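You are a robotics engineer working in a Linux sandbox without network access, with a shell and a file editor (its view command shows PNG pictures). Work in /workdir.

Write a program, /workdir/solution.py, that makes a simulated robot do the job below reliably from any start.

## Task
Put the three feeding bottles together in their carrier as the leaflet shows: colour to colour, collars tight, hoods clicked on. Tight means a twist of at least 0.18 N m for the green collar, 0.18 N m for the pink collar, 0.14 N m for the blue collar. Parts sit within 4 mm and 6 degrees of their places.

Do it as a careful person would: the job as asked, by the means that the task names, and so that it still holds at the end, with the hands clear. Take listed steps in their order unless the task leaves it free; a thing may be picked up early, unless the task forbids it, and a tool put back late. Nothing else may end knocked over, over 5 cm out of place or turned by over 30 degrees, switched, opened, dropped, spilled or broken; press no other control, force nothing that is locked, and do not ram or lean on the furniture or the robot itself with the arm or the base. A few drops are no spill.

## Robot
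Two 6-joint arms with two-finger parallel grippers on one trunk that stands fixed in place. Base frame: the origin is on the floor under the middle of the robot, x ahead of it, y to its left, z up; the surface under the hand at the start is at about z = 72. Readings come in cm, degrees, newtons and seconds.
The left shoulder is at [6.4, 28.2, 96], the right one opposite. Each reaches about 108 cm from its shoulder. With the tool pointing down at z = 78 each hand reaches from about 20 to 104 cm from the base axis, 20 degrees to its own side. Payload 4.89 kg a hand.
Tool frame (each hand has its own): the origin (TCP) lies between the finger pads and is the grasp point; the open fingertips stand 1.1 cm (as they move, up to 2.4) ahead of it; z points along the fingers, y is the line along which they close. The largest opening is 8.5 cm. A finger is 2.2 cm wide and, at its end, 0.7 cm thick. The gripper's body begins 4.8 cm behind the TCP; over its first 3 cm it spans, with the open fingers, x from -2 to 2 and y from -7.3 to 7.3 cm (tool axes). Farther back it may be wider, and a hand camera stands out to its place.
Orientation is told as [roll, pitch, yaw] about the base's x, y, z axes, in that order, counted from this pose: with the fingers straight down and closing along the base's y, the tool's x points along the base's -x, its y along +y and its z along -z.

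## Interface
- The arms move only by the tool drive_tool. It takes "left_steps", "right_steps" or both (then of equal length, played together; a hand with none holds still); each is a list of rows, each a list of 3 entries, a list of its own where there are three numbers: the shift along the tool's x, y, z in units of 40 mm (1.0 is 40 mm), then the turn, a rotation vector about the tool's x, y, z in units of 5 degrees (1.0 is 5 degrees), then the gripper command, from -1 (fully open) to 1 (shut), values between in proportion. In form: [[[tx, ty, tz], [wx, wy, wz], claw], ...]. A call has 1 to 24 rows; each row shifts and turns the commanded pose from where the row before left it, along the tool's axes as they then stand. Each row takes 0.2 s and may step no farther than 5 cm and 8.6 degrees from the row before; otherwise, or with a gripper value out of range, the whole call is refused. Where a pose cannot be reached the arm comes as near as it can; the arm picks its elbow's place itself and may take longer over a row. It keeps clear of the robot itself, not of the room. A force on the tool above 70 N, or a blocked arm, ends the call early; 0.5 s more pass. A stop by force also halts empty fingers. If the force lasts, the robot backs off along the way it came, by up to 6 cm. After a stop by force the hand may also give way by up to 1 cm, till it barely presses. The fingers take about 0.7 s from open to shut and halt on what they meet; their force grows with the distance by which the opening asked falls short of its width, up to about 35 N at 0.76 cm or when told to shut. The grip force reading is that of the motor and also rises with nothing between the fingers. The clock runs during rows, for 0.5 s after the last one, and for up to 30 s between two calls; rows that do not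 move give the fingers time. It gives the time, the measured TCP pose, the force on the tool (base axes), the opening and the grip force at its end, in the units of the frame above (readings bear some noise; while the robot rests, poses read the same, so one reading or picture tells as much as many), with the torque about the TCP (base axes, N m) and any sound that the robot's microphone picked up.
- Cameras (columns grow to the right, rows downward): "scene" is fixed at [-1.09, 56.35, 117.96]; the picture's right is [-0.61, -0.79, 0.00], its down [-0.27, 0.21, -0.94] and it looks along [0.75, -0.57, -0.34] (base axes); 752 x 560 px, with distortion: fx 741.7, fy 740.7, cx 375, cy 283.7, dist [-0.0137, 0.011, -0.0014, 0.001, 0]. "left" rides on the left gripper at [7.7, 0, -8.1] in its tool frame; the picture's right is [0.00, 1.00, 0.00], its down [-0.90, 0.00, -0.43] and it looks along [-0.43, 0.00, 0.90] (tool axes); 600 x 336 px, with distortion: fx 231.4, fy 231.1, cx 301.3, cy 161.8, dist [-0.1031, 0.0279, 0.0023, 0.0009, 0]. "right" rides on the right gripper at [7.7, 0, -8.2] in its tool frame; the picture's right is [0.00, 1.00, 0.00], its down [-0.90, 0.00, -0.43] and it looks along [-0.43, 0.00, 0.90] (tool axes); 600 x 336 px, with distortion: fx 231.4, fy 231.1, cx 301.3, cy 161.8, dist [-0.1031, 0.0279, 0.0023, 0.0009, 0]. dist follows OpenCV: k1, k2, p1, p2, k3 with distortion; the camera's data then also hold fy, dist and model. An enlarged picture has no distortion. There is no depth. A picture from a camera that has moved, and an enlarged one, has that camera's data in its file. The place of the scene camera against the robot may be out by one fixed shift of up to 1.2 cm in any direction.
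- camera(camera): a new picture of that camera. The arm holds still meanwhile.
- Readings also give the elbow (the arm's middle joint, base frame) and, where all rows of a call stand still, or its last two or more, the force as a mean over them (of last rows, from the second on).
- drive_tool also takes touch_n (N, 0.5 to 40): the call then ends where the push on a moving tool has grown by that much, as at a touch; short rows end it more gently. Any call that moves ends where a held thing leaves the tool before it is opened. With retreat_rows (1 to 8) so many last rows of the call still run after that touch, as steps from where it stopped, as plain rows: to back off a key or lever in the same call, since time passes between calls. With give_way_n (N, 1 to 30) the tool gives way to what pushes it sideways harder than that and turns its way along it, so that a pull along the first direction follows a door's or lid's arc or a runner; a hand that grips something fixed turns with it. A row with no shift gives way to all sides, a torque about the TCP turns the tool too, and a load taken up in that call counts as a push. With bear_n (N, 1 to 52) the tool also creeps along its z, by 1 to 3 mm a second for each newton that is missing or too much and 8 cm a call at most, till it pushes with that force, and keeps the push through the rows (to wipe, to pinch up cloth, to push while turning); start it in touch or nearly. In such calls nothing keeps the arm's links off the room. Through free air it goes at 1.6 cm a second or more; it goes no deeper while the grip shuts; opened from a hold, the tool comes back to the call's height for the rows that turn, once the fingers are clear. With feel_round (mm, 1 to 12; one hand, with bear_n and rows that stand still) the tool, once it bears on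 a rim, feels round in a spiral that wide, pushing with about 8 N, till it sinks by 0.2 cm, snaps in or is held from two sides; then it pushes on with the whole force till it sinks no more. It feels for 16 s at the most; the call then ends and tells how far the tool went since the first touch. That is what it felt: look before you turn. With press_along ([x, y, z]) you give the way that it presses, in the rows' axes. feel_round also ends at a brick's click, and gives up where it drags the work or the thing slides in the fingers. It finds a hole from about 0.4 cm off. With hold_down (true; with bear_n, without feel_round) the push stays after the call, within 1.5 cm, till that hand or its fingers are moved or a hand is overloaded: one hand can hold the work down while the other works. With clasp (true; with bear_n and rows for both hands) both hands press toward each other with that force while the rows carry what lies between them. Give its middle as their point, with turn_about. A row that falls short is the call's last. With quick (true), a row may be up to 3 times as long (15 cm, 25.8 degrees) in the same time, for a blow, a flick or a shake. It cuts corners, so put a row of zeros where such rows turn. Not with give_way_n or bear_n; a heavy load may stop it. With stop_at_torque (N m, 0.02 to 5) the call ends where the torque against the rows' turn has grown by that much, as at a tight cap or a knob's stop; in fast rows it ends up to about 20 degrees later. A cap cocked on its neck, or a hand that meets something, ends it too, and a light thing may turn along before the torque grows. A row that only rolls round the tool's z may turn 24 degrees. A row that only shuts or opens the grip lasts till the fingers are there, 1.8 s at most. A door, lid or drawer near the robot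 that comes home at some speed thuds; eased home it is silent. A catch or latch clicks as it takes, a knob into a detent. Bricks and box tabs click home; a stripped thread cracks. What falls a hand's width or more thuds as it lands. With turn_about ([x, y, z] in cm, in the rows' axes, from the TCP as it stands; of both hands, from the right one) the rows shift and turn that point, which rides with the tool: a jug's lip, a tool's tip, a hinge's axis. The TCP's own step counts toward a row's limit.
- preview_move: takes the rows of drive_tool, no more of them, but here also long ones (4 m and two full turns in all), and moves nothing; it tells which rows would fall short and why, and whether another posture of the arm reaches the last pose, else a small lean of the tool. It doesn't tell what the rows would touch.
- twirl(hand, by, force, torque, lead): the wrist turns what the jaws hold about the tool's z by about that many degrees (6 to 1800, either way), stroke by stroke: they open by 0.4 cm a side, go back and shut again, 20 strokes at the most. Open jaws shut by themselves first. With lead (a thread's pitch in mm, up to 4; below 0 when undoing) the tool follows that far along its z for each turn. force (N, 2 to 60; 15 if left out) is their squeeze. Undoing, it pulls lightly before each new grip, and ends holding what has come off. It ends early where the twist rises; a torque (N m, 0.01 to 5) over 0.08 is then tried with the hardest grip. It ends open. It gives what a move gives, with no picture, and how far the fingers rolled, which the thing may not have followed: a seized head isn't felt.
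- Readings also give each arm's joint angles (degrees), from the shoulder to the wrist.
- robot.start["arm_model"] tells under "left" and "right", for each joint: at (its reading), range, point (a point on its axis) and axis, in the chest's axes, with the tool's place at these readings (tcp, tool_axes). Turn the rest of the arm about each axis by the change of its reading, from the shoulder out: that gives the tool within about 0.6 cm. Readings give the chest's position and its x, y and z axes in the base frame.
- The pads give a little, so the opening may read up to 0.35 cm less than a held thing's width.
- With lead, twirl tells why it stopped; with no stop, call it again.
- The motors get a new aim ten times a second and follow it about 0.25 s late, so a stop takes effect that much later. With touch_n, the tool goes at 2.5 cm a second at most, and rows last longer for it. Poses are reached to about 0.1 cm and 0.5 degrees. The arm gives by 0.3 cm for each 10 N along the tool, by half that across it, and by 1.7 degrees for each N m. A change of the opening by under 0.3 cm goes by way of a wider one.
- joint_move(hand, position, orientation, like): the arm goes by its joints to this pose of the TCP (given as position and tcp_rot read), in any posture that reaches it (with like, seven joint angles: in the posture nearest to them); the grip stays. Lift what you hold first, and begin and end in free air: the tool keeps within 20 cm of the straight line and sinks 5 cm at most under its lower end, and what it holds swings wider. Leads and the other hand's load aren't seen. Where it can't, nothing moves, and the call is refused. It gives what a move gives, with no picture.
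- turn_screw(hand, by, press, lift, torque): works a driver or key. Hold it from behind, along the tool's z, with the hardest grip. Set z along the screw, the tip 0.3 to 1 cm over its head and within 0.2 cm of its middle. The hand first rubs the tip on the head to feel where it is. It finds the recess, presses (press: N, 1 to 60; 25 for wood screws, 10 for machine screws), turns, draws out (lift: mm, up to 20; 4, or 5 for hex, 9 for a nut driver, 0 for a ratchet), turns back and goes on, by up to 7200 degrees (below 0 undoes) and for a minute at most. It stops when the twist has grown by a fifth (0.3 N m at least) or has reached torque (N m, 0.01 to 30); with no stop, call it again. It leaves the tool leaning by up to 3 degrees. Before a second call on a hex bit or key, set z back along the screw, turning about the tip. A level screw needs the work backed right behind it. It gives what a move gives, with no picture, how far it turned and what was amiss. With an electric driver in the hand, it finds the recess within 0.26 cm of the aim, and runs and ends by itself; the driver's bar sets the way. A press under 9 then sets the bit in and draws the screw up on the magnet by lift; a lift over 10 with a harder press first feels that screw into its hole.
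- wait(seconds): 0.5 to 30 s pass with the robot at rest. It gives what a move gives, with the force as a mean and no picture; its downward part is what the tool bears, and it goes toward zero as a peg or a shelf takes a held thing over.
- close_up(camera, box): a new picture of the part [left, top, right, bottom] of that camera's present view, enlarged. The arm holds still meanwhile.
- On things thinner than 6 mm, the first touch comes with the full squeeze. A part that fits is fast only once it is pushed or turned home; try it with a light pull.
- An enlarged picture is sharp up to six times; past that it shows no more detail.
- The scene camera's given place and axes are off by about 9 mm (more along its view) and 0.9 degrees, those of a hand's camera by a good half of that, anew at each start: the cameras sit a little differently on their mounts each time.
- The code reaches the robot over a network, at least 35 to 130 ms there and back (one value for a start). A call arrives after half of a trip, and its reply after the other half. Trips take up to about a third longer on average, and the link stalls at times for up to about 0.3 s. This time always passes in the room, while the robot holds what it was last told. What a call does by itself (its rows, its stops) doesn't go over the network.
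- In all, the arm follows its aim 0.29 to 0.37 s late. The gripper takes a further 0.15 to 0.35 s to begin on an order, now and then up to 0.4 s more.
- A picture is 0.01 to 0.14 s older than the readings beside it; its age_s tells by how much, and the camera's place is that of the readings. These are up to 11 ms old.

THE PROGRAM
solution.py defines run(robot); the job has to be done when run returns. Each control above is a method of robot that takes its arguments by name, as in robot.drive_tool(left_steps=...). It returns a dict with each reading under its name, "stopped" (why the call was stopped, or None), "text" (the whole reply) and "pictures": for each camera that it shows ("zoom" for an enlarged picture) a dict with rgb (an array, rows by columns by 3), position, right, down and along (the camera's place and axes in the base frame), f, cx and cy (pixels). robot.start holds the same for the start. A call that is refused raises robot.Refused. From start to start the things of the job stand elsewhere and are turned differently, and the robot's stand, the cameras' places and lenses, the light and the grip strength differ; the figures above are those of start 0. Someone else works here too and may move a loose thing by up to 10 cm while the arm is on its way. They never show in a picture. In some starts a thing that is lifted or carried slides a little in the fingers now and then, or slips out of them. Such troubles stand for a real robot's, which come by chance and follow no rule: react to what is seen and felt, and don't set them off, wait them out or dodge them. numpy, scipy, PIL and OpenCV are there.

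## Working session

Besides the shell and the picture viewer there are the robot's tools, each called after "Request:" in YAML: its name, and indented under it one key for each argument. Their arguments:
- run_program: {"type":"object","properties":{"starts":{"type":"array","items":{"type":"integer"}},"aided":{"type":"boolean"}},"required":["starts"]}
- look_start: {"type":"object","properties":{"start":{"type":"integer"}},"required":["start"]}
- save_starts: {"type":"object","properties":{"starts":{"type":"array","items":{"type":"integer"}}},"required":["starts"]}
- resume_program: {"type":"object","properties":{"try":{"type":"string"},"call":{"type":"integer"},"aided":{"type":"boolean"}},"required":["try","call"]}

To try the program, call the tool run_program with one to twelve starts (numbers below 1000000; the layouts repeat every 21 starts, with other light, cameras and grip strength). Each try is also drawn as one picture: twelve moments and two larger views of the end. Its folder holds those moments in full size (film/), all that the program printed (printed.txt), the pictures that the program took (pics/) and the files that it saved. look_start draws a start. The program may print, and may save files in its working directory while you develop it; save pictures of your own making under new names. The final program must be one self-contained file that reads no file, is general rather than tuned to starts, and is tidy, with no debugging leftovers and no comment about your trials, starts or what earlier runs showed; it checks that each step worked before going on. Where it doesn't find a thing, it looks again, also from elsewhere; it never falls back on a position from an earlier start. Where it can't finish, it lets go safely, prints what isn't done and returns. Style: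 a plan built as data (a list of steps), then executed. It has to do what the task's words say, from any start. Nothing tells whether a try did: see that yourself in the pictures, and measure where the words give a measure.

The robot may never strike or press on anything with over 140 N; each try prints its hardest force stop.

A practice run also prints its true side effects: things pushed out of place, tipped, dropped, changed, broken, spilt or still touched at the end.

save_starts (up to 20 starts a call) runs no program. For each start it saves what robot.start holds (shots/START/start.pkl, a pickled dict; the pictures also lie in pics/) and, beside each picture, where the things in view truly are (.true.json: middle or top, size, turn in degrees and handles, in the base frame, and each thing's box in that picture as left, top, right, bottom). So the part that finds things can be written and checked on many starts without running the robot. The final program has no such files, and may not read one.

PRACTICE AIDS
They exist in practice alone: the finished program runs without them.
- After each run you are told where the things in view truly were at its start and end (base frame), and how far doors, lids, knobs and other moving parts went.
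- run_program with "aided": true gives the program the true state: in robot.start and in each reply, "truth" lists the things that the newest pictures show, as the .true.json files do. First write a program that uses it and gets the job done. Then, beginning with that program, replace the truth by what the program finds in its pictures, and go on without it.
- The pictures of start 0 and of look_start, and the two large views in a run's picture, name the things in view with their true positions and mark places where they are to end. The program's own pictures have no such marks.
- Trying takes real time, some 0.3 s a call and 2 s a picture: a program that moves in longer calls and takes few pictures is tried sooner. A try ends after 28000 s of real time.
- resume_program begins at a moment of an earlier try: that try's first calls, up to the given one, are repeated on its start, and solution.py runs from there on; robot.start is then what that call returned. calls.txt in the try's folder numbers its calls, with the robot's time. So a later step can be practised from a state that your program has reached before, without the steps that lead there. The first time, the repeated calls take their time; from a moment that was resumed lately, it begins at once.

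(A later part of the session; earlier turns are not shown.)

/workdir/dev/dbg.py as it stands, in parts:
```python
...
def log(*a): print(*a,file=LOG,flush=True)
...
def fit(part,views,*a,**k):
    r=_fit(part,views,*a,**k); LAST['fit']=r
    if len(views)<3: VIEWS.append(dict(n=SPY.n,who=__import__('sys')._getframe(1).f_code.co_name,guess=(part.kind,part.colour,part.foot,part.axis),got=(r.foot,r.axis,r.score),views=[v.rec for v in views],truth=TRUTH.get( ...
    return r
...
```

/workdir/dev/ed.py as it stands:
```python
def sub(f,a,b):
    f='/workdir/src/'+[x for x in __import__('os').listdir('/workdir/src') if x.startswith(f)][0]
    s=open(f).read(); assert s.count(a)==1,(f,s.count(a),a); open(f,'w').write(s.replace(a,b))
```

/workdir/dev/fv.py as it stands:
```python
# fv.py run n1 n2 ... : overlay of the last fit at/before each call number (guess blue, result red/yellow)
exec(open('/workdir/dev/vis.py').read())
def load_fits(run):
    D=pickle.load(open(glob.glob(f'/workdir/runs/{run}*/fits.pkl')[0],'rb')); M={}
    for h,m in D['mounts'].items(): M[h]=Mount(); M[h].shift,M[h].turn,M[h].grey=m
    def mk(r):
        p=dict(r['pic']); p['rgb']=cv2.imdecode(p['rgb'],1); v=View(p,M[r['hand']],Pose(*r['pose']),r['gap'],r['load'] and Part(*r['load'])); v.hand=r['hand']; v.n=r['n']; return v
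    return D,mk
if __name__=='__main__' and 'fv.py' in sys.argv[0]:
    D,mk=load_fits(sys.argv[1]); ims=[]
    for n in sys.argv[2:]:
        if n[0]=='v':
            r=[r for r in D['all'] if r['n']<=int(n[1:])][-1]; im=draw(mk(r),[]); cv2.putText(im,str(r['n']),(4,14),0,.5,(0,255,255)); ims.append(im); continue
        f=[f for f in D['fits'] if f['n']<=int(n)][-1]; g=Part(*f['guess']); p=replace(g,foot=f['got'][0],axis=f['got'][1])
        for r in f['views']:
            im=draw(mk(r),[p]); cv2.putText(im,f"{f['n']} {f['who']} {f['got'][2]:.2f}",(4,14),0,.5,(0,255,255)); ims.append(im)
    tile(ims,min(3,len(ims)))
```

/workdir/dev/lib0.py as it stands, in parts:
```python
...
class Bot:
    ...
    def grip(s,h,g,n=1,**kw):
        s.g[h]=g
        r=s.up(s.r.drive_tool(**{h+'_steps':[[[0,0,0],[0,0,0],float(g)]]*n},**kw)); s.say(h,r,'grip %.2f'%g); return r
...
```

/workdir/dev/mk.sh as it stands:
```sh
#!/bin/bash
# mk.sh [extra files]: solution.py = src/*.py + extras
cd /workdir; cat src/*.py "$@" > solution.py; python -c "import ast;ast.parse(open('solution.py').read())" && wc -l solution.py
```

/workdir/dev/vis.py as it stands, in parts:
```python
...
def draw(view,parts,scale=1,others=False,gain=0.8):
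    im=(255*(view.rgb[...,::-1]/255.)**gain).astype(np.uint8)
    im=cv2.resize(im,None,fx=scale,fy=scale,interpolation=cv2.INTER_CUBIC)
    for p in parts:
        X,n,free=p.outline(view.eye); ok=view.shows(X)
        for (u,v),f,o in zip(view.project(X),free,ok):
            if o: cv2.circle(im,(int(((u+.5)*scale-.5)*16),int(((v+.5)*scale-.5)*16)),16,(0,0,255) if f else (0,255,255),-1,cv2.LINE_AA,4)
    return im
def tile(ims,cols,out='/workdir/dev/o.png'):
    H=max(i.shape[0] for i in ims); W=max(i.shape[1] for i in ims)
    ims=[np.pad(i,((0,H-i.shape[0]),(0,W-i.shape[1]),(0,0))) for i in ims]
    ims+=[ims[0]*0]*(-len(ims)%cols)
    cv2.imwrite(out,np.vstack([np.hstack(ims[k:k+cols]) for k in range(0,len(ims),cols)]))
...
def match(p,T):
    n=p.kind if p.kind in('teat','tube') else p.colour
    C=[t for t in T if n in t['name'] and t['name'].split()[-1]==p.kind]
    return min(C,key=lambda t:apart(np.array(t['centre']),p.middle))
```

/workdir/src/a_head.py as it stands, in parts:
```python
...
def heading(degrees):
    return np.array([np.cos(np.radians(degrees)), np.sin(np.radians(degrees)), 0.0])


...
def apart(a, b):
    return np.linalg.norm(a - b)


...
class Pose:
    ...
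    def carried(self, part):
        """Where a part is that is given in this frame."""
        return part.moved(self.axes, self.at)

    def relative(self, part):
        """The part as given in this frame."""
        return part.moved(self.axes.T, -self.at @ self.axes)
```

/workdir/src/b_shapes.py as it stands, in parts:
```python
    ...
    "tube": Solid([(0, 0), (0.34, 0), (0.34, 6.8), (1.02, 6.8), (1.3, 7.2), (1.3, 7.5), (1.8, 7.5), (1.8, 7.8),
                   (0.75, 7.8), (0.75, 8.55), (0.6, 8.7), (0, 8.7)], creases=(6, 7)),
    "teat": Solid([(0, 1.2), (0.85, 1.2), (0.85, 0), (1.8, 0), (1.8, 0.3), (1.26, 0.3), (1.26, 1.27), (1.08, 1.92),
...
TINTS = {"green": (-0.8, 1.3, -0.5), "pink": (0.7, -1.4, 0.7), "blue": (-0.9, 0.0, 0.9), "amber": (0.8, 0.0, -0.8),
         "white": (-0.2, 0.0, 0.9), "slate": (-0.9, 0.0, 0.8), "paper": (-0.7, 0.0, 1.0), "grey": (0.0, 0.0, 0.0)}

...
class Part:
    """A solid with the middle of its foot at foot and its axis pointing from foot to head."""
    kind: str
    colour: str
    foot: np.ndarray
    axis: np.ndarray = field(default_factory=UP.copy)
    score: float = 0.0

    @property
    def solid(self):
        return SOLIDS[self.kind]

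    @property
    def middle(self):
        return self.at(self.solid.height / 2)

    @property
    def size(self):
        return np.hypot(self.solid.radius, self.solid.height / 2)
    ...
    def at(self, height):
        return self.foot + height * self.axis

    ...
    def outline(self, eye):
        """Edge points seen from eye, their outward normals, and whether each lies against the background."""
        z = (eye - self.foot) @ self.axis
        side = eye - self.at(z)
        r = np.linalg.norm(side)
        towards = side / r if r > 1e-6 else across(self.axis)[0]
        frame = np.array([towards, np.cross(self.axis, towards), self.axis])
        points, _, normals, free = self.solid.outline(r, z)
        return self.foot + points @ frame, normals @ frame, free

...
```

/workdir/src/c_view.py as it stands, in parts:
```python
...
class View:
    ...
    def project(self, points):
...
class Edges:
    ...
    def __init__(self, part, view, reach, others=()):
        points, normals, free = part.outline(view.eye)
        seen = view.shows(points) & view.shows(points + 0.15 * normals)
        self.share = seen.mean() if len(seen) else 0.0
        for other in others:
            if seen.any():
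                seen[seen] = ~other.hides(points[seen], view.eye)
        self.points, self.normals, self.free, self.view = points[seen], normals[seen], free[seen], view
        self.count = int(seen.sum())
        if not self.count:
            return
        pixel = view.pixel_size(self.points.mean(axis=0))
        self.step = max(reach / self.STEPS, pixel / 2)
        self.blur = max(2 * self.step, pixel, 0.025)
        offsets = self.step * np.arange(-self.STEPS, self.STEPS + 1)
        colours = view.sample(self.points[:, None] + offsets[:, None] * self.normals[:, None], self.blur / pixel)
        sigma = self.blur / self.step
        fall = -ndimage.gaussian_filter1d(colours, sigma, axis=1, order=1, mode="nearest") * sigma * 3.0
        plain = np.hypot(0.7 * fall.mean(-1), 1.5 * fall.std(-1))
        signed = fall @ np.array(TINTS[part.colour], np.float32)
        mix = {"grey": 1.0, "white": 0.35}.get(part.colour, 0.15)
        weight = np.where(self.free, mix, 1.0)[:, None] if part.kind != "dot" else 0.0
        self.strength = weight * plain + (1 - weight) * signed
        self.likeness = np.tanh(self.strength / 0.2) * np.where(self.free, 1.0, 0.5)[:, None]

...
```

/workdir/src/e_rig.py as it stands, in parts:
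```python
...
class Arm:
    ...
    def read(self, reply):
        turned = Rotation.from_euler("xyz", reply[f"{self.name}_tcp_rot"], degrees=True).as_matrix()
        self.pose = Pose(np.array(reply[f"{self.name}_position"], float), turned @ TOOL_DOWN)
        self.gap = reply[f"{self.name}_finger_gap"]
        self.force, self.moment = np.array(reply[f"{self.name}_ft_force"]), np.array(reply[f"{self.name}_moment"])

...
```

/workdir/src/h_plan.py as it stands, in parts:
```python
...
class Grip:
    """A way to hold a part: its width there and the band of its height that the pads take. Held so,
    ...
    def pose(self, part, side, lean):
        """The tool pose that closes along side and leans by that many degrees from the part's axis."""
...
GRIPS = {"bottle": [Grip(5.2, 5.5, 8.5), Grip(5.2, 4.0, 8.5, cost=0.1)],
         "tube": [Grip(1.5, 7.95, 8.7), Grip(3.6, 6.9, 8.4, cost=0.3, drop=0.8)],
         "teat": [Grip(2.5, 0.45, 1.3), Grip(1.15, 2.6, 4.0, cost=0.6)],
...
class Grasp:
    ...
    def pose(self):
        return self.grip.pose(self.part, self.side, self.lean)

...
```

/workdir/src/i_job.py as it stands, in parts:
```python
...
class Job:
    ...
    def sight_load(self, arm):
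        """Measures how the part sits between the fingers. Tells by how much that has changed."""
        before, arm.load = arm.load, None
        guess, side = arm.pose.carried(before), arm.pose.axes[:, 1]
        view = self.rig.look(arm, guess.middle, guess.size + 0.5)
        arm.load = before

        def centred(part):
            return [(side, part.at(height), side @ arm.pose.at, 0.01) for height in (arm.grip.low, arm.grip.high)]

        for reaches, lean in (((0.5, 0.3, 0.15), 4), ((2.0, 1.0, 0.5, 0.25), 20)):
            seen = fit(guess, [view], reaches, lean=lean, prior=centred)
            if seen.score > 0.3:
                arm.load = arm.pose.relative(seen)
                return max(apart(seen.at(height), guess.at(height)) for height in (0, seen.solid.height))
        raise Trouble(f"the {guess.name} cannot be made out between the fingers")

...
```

View /workdir/dev/o.png

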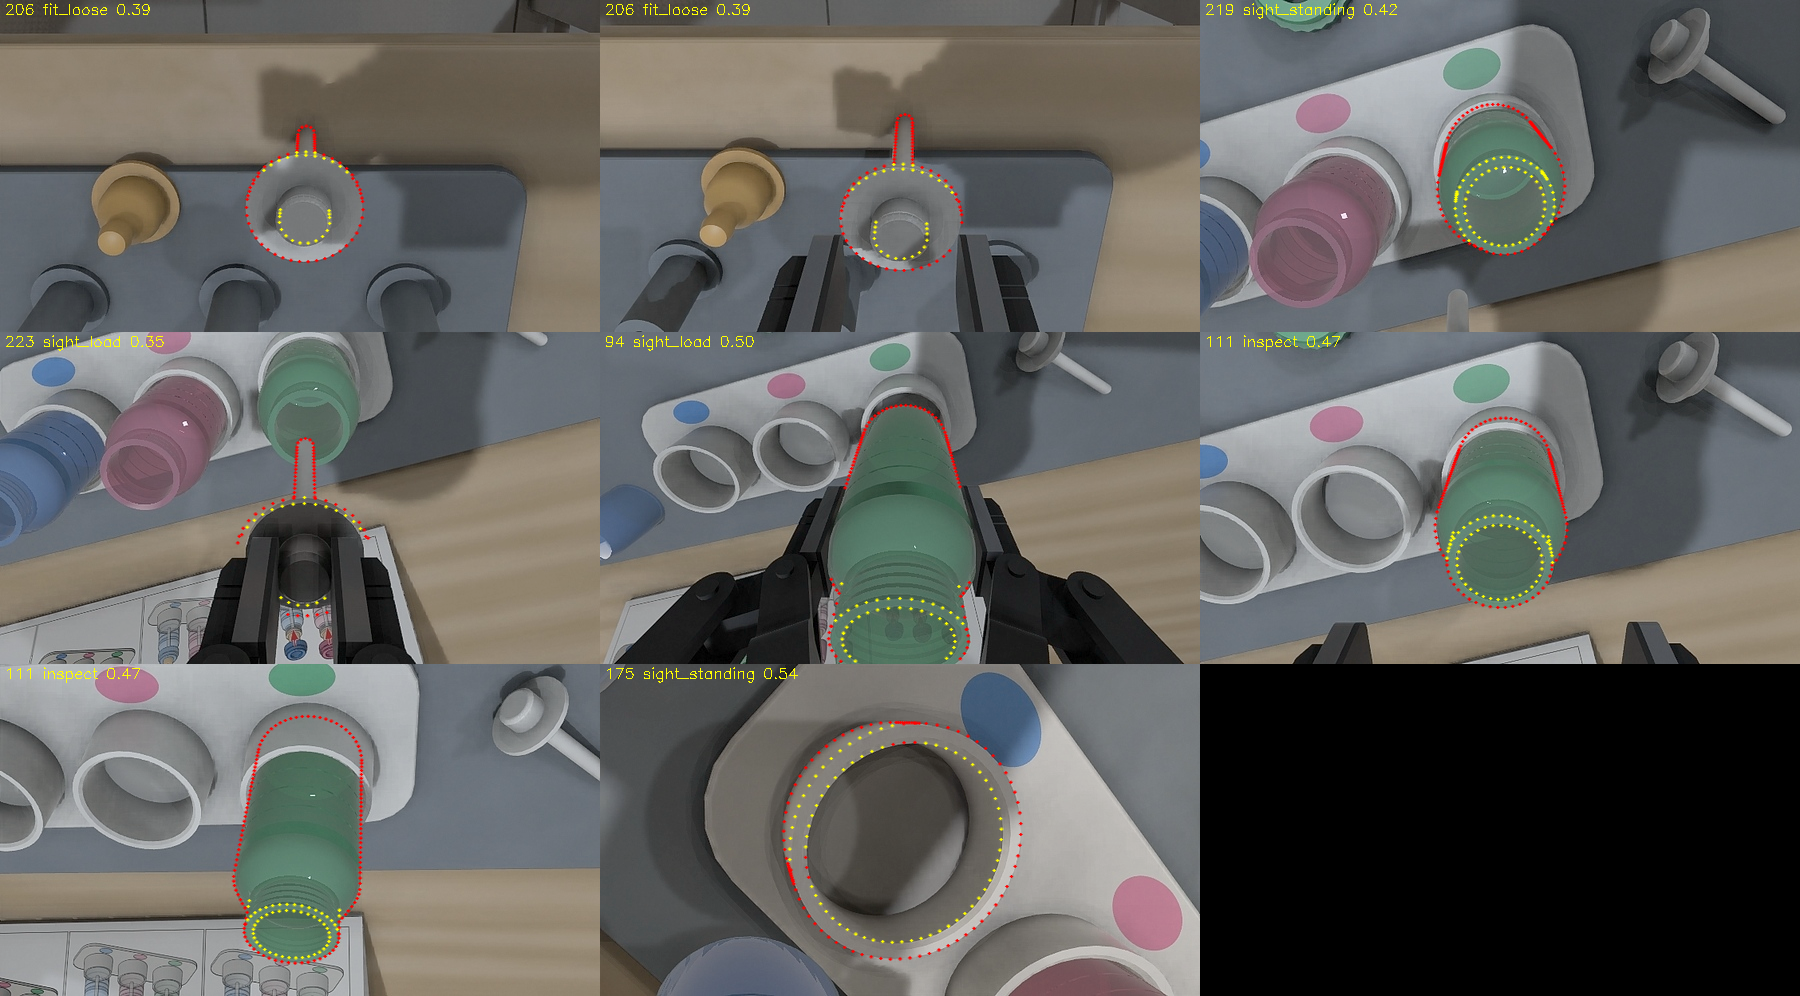

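```bash
cd /workdir && python - <<'E'
exec(open('/workdir/dev/ed.py').read())
sub('c','''        mix = {"grey": 1.0, "white": 0.35}.get(part.colour, 0.15)
        weight = np.where(self.free, mix, 1.0)[:, None] if part.kind != "dot" else 0.0
        self.strength = weight * plain + (1 - weight) * signed
''','''        weight = np.where(self.free, 0.15, 1.0)[:, None] if part.kind != "dot" else 0.0
        self.strength = plain if part.colour in ("grey", "white") else weight * plain + (1 - weight) * signed
''')
sub('b','''         "white": (-0.2, 0.0, 0.9), "slate": (-0.9, 0.0, 0.8), "paper": (-0.7, 0.0, 1.0), "grey": (0.0, 0.0, 0.0)}''','''         "slate": (-0.9, 0.0, 0.8), "paper": (-0.7, 0.0, 1.0)}''')
sub('c','np.array(TINTS[part.colour], np.float32)','np.array(TINTS.get(part.colour, (0, 0, 0)), np.float32)')
sub('c','plain if part.colour in ("grey", "white") else weight * plain + (1 - weight) * signed','weight * plain + (1 - weight) * signed if part.colour in TINTS else plain')
E
cat > dev/h1.py <<'E'
exec(open('/workdir/dev/fv.py').read())
def tmatch(p,T):
    n=p.kind if p.kind in('teat','tube') else p.colour
    C=[t for t in T or [] if n in t['name'] and t['name'].split()[-1]==p.kind]
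    return min(C,key=lambda t:apart(np.array(t['centre']),p.middle)) if C else None
ims=[]
for run in sys.argv[2:]:
    D,mk=load_fits(run)
    for f in D['fits']:
        if f['who']!='sight_load' or f['guess'][0] not in sys.argv[1]: continue
        g=Part(*f['guess']); v=mk(f['views'][0]); side=v.tool.axes[:,1]; t=tmatch(g,f['truth'])
        pr=lambda p:[(side,p.at(h),side@v.tool.at,.01) for h in(0,p.solid.height)]
        p=fit(g,[v],(.5,.3,.15),lean=4,prior=pr)
        print(run,f['n'],g.name,'sc %.2f'%p.score,'guess',((g.middle-t['centre'])@v.tool.axes).round(2),'fit',((p.middle-t['centre'])@v.tool.axes).round(2),'tilt %.1f %.1f'%(g.tilt,p.tilt),t['tilt'])
        ims.append(draw(v,[p],gain=.5))
tile(ims[:12],3)
E
python dev/h1.py tube,bottle 014; rm /tmp/w*.pkl; (python dev/p1.py 0 1 2 3 5 > /tmp/a.txt 2>&1 &  python dev/p1.py 6 7 9 13 16 > /tmp/b.txt 2>&1; wait); cat /tmp/a.txt /tmp/b.txt | grep DET
```

```text
014 94 green bottle sc 0.43 guess [-0.06 -0.03  0.02] fit [ 0.06 -0.03  0.  ] tilt 0.3 0.1 0
014 137 pink bottle sc 0.45 guess [ 0.02 -0.01 -0.09] fit [-0.09 -0.01  0.01] tilt 0.2 0.6 1
014 177 blue bottle sc 0.51 guess [-0.07 -0.05 -0.13] fit [ 0.03 -0.05 -0.08] tilt 0.2 0.3 1
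014 221 white tube sc 0.45 guess [-0.03 -0.01  0.05] fit [-0.38 -0.01  0.46] tilt 0.4 1.4 1
014 223 white tube sc 0.40 guess [ 0.24  0.01 -0.34] fit [ 0.08  0.05 -0.27] tilt 0.6 1.8 1
  DET blue collar [-0.04  0.01  0.07] 5 0 sc 0.75
  DET pink bottle [ 0.21 -0.07 -0.01] 91 90 sc 0.65
  DET white tube [-0.05 -0.04  0.22] 80 79 sc 0.57
```

```bash
cd /workdir && cat > dev/h2.py <<'E'
exec(open('/workdir/dev/fv.py').read())
D,mk=load_fits('014'); f=[f for f in D['fits'] if f['n']==221][0]; g=Part(*f['guess']); v=mk(f['views'][0]); side=v.tool.axes[:,1]
pr=lambda p:[(side,p.at(h),side@v.tool.at,.01) for h in(0,p.solid.height)]
p=fit(g,[v],(.5,.3,.15),lean=4,prior=pr)
tile([draw(v,P,3,gain=.45)[280:900,650:1200] for P in([],[g],[p])],3)
E
python dev/h2.py
```

```text
(no output)
```

View /workdir/dev/o.png

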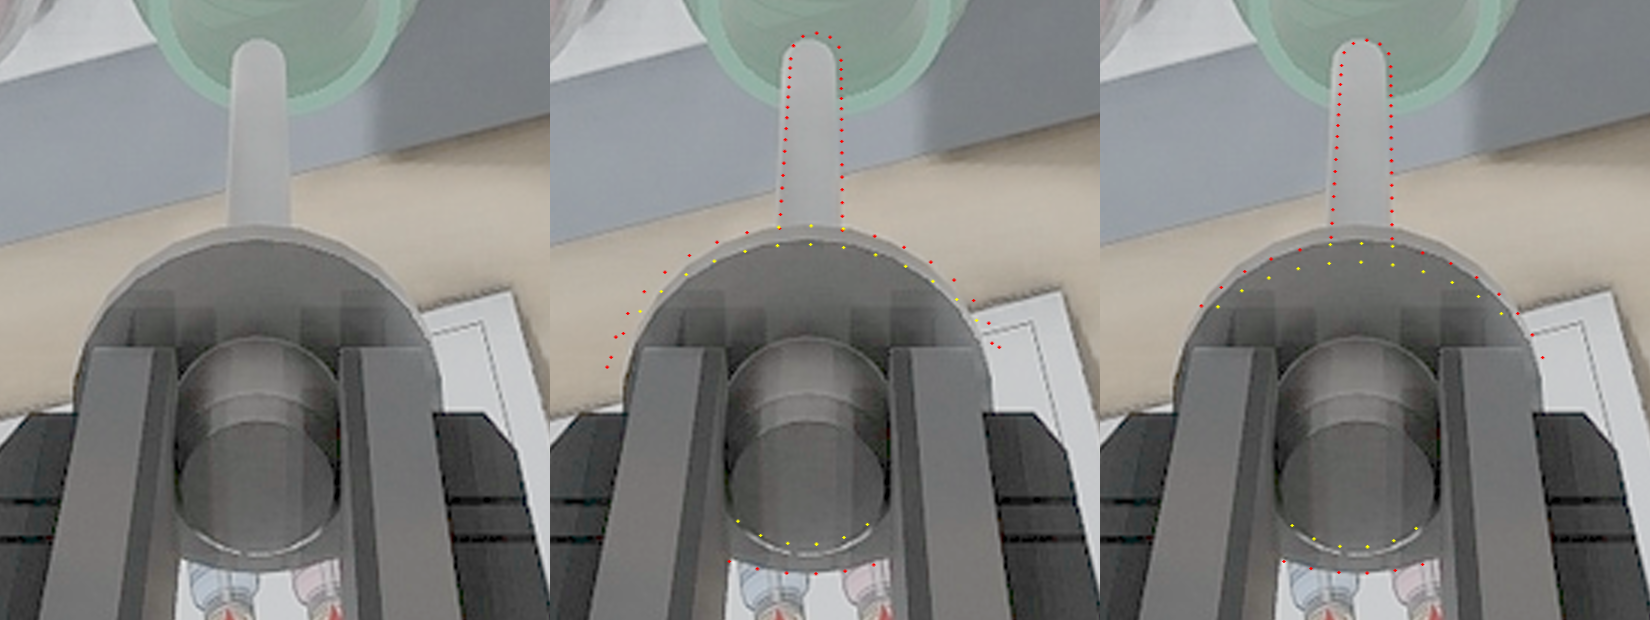

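```bash
cd /workdir && cat > dev/h3.py <<'E'
exec(open('/workdir/dev/fv.py').read())
D,mk=load_fits('014'); ims=[]
def rect(v,c,e1,e2,h=2.4,n=480):
    u=np.linspace(-h,h,n); P=c+u[None,:,None]*e1+u[:,None,None]*e2
    im=cv2.remap(v.rgb[...,::-1],v.project(P).astype(np.float32),None,cv2.INTER_CUBIC); im=(255*(im/255.)**.5).astype(np.uint8)
    for r in(.75,1.6,1.8):
        for a in range(0,360,10): cv2.circle(im,(int(n/2+r*100*np.cos(np.radians(a))),int(n/2+r*100*np.sin(np.radians(a)))),1,(0,0,255),-1)
    return im
f=[f for f in D['fits'] if f['n']<=206][-1]; p=Part('tube','white',*f['got'][:2])
for r in f['views']: ims.append(rect(mk(r),p.at(7.8),heading(90),heading(0)))
f=[f for f in D['fits'] if f['n']==221][0]; g=Part(*f['guess']); v=mk(f['views'][0]); ims.append(rect(v,g.at(7.8),v.tool.axes[:,1],-v.tool.axes[:,0]))
for n in(111,219,108):
    v=mk([r for r in D['all'] if r['n']<=n][-1]); u=v.project(np.array([72,20.,74.6])); x,y=np.clip(u.astype(int),60,[540,272]); ims.append(cv2.resize(draw(v,[])[y-60:y+60,x-60:x+60],None,fx=4,fy=4,interpolation=2))
tile(ims,3)
E
python dev/h3.py
```

```text
(no output)
```

View /workdir/dev/o.png

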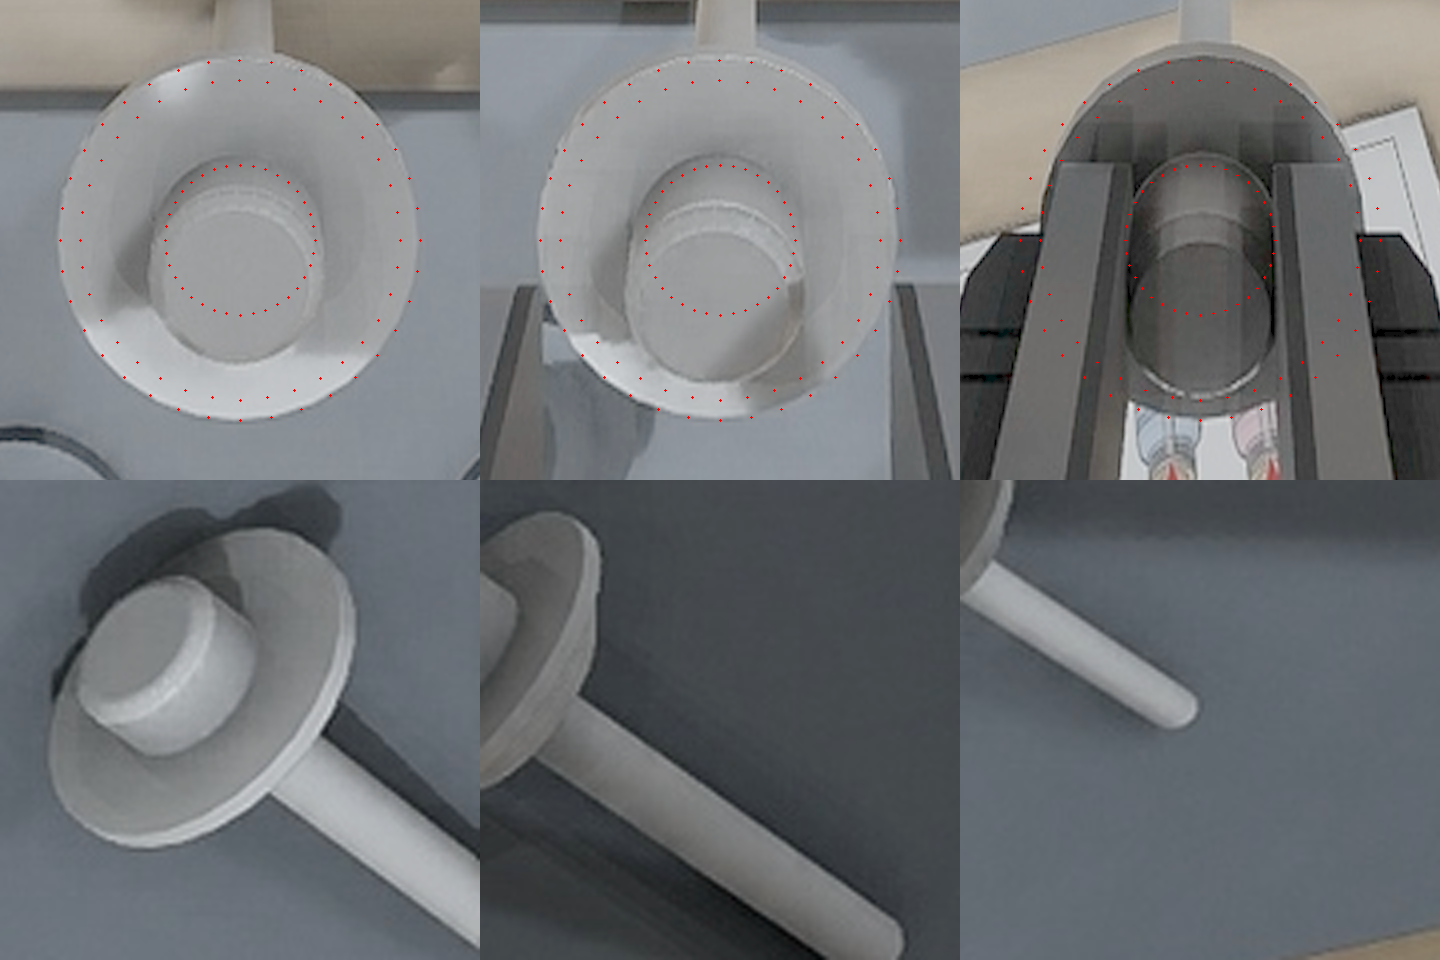

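```bash
cd /workdir
python - <<'E'
exec(open('/workdir/dev/ed.py').read())
sub('b','(0.75, 7.8), (0.75, 8.55), (0.6, 8.7), (0, 8.7)], creases=(6, 7))','(0.85, 7.8), (0.85, 8.55), (0.7, 8.7), (0, 8.7)], creases=(6, 7, 8, 10))')
sub('b','''    """A solid with the middle of its foot at foot and its axis pointing from foot to head."""''','''    """A solid with the middle of its foot at foot and its axis pointing from foot to head. The fingers
    may press it narrower along pinch, by the square of that vector's length."""''')
sub('b','''    score: float = 0.0

    @property
    def solid''','''    score: float = 0.0
    pinch: np.ndarray = field(default_factory=lambda: np.zeros(3))

    @property
    def solid''')
sub('b','return self.foot + points @ frame, normals @ frame, free','return self.foot + points @ frame @ (np.eye(3) - np.outer(self.pinch, self.pinch)), normals @ frame, free')
sub('i','''        guess, side = arm.pose.carried(before), arm.pose.axes[:, 1]
''','''        side = arm.pose.axes[:, 1]
        guess = replace(arm.pose.carried(before), pinch=side * np.sqrt(max(1 - arm.gap / arm.grip.width, 0)))
''')
sub('i','arm.load = arm.pose.relative(seen)','arm.load = arm.pose.relative(replace(seen, pinch=before.pinch))')
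sub('h','Grip(1.5, 7.95, 8.7)','Grip(1.7, 7.95, 8.7)')
E
cat >> dev/h1.py <<'E'
E
sed -i 's/side=v.tool.axes\[:,1\]; t=/side=v.tool.axes[:,1]; wd=min((q.width for q in GRIPS[g.kind]),key=lambda w:abs(w-v.gap)); g.pinch=side*np.sqrt(max(1-v.gap\/wd,0)); t=/' dev/h1.py; python dev/h1.py tube,bottle 014; dev/mk.sh dev/dbg.py
```

```text
014 94 green bottle sc 0.43 guess [-0.06 -0.03  0.02] fit [ 0.1  -0.03 -0.04] tilt 0.3 0.3 0
014 137 pink bottle sc 0.44 guess [ 0.02 -0.01 -0.09] fit [ 0.15 -0.01 -0.11] tilt 0.2 0.3 1
014 177 blue bottle sc 0.52 guess [-0.07 -0.05 -0.13] fit [ 0.06 -0.05 -0.12] tilt 0.2 0.4 1
014 221 white tube sc 0.48 guess [-0.03 -0.01  0.05] fit [-0.11 -0.01  0.1 ] tilt 0.4 0.6 1
014 223 white tube sc 0.43 guess [ 0.24  0.01 -0.34] fit [ 0.79  0.05 -0.47] tilt 0.6 9.4 1
1719 solution.py
```

Request:
run_program:
  starts: [0]
  aided: true

```text
start 0: the program ran to its end; ended at 496 s after 368 calls; force stops 0; side effects: bottles vent2 is still touched; picture: runs/015_start0/film.png
truly, at the start (base frame, cm): green feeding bottle middle [82.6, 19.9, 78.6], turned 83.0 degrees; vent tube middle [52.2, 24.6, 76.3], turned -26.0 degrees; teat middle [66.7, 25.9, 75.0], turned -141.0 degrees; pink feeding bottle middle [55.8, 9.8, 78.6], turned -91.0 degrees; vent tube middle [77.4, 36.1, 76.3], turned 42.0 degrees; teat middle [50.3, -23.6, 74.0], turned -12.0 degrees; blue feeding bottle middle [54.2, 2.5, 78.6], turned -173.0 degrees; vent tube middle [73.9, 17.5, 74.2], turned -30.0 degrees; teat middle [54.8, 17.5, 75.0], turned 16.0 degrees; green collar middle [63.7, -1.7, 74.0], turned -62.0 degrees; green hood middle [79.7, -31.0, 75.5], turned -24.0 degrees; pink collar middle [52.3, -33.3, 73.7], turned -177.0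 degrees; pink hood middle [59.8, -44.6, 74.5], turned 59.0 degrees; blue collar middle [68.7, -25.0, 74.0], turned 150.0 degrees; blue hood middle [77.2, -22.6, 75.5], turned -29.0 degrees; bottle carrier middle [73.9, -3.0, 74.9], turned -90.0 degrees
truly, at the end (base frame, cm): green feeding bottle middle [74.4, 5.2, 79.2], turned 68.0 degrees; vent tube middle [74.3, 5.2, 81.6], turned -41.0 degrees; teat middle [66.7, 25.9, 75.0], turned -141.0 degrees; pink feeding bottle middle [74.4, -2.9, 79.2], turned 179.0 degrees; vent tube middle [74.5, -2.9, 81.6], turned 12.0 degrees; teat middle [50.3, -23.6, 74.0], turned -12.0 degrees; blue feeding bottle middle [74.5, -11.3, 79.2], turned -129.0 degrees; vent tube middle [39.0, 54.9, 100.3], turned 119.0 degrees; teat middle [54.8, 17.5, 75.0], turned 16.0 degrees; green collar middle [63.7, -1.7, 74.0], turned -62.0 degrees; green hood middle [79.7, -31.0, 75.5], turned -24.0 degrees; pink collar middle [52.3, -33.3, 73.7], turned -177.0 degrees; pink hood middle [59.8, -44.6, 74.5], turned 59.0 degrees; blue collar middle [68.7, -25.0, 74.0], turned 150.0 degrees; blue hood middle [77.2, -22.6, 75.5], turned -29.0 degrees
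Trying to put the tube at the blue mark: the white tube stopped 0.6 cm short of its place.
Trying to put the tube at the blue mark: the white tube stopped 0.6 cm short of its place.
Trying to put the tube at the blue mark: the white tube stopped 7.3 cm short of its place.
Trying to put the tube at the blue mark: the white tube stopped 1.1 cm short of its place.
Trying to put the tube at the blue mark: the white tube stopped 2.2 cm short of its place.
Not done: put the tube at the blue mark; put the teat at the green mark; put the teat at the pink mark; put the teat at the blue mark; put the collar at the green mark; put the collar at the pink mark; put the collar at the blue mark; tighten the collar at the green mark; tighten the collar at the pink mark; tighten the collar at the blue mark; put the hood at the green mark; put the hood at the pink mark; put the hood at the blue mark
```

```bash
cd /workdir && cat > dev/lg.sh <<'E'
#!/bin/bash
# lg.sh run [from-call [to-call]] : compact log
f=$(ls /workdir/runs/$1*/log.txt | head -1)
sed -E "s/\['stopped in row ([0-9]+) \((left|right) hand\): the force on the tool changed.*/TOUCH/; s/sight_//; s/ t[0-9]+ / /; s/, / /g; s/^ +//" $f | awk -v a=${2:-0} -v b=${3:-99999} '{ if (match($0,/#[ ]?[0-9]+/)) n=substr($0,RSTART+1,RLENGTH-1)+0; if (n>=a && n<=b) print }' | cut -c1-200
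E
chmod +x dev/lg.sh; dev/lg.sh 015 196 | grep -v TOUCH; python dev/fv.py 015 292 312 v318 326 v336 339 
```

```text
loose #200 white tube sc 0.27 d [-0.0 0.01 -0.01] ERR [-0.01 0.02 0.04] tilt 0.0/0
reach #209 left w1.7 lean 0
standing #213 green bottle sc 0.42 d [-0.03 -0.05 0.0] ERR [0.06 0.0 -0.0] tilt 0.0/0
load #215 gap 1.52 sc 0.52 change 0.08 ERR [0.08 0.04 -0.03] tilt 0.5/1
lower #226 short -0.05 F [-0.5 -0.6 0.9]
inspect #232 white tube sc 0.39 d [-0.02 0.06 0.01] ERR [0.05 0.06 0.05] tilt 1.0/0
loose #236 white tube sc 0.40 d [-0.06 0.06 -0.01] ERR [-0.03 0.03 0.06] tilt 0.0/0
loose #242 white tube sc 0.35 d [0.0 0.0 0.01] ERR [-0.03 0.04 0.07] tilt 0.0/0
reach #251 left w1.7 lean 0
standing #255 pink bottle sc 0.45 d [0.02 0.09 0.0] ERR [0.06 -0.02 -0.0] tilt 0.0/0
load #257 gap 1.59 sc 0.53 change 0.10 ERR [0.04 -0.04 -0.03] tilt 0.4/0
lower #268 short -0.05 F [0.3 0.1 1.0]
inspect #274 white tube sc 0.46 d [0.07 0.08 -0.07] ERR [0.13 0.06 -0.02] tilt 0.8/0
loose #278 white tube sc 0.61 d [0.03 -0.05 -0.15] ERR [0.01 -0.03 -0.03] tilt 78.5/79
loose #280 white tube sc 0.58 d [-0.02 0.0 0.01] ERR [-0.02 -0.03 -0.02] tilt 78.3/79
reach #285 left w1.7 lean -50
standing #289 blue bottle sc 0.56 d [0.15 0.07 0.0] ERR [0.16 0.02 -0.0] tilt 0.0/0
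load #291 gap 1.57 sc 0.56 change 0.72 ERR [-0.44 0.3 0.02] tilt 3.3/1
load #293 gap 1.57 sc 0.55 change 0.20 ERR [-0.6 0.36 0.02] tilt 0.5/3
lower #304 short 0.63 F [0.0 -0.8 1.3]
TROUBLE 305 the white tube stopped 0.6 cm short of its place
standing #307 blue bottle sc 0.57 d [0.15 0.08 0.0] ERR [0.16 0.03 -0.0] tilt 0.0/0
load #309 gap 1.57 sc 0.56 change 0.18 ERR [-0.65 0.43 -0.01] tilt 1.2/3
lower #320 short 0.64 F [0.2 0.6 1.2]
TROUBLE 321 the white tube stopped 0.6 cm short of its place
standing #323 blue bottle sc 0.57 d [0.09 0.11 0.0] ERR [0.1 0.05 -0.0] tilt 0.0/0
load #325 gap 1.57 sc 0.61 change 0.58 ERR [-0.79 0.56 -0.11] tilt 5.8/4
load #327 gap 1.57 sc 0.67 change 0.29 ERR [-0.71 0.41 -0.16] tilt 1.2/9
lower #332 short 7.30 F [-0.1 0.4 1.1]
TROUBLE 333 the white tube stopped 7.3 cm short of its place
standing #335 blue bottle sc 0.56 d [0.16 0.1 0.0] ERR [0.17 0.05 -0.0] tilt 0.0/0
load #337 gap 1.57 sc 0.59 change 0.45 ERR [-1.02 0.72 -0.15] tilt 2.6/10
load #339 gap 1.57 sc 0.65 change 0.03 ERR [-1.07 0.69 -0.18] tilt 0.1/13
lower #350 short 1.08 F [2.7 -1.6 1.6]
TROUBLE 351 the white tube stopped 1.1 cm short of its place
standing #353 blue bottle sc 0.58 d [0.13 -0.01 0.0] ERR [0.14 0.04 -0.0] tilt 0.0/0
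load #355 gap 1.57 sc 0.56 change 0.35 ERR [-1.27 0.83 -0.33] tilt 1.0/21
load #357 gap 1.57 sc 0.54 change 0.67 ERR [-0.97 0.65 -0.42] tilt 3.8/20
load #359 gap 1.57 sc 0.51 change 0.23 ERR [-0.96 0.68 -0.12] tilt 1.2/16
lower #365 short 2.18 F [0.4 -0.3 0.3]
TROUBLE 366 the white tube stopped 2.2 cm short of its place
cpu 38 calls 368 time 496.4
```

```bash
cd /workdir && python dev/fv.py 015 280 289 291 293 309 
```

```text
(no output)
```

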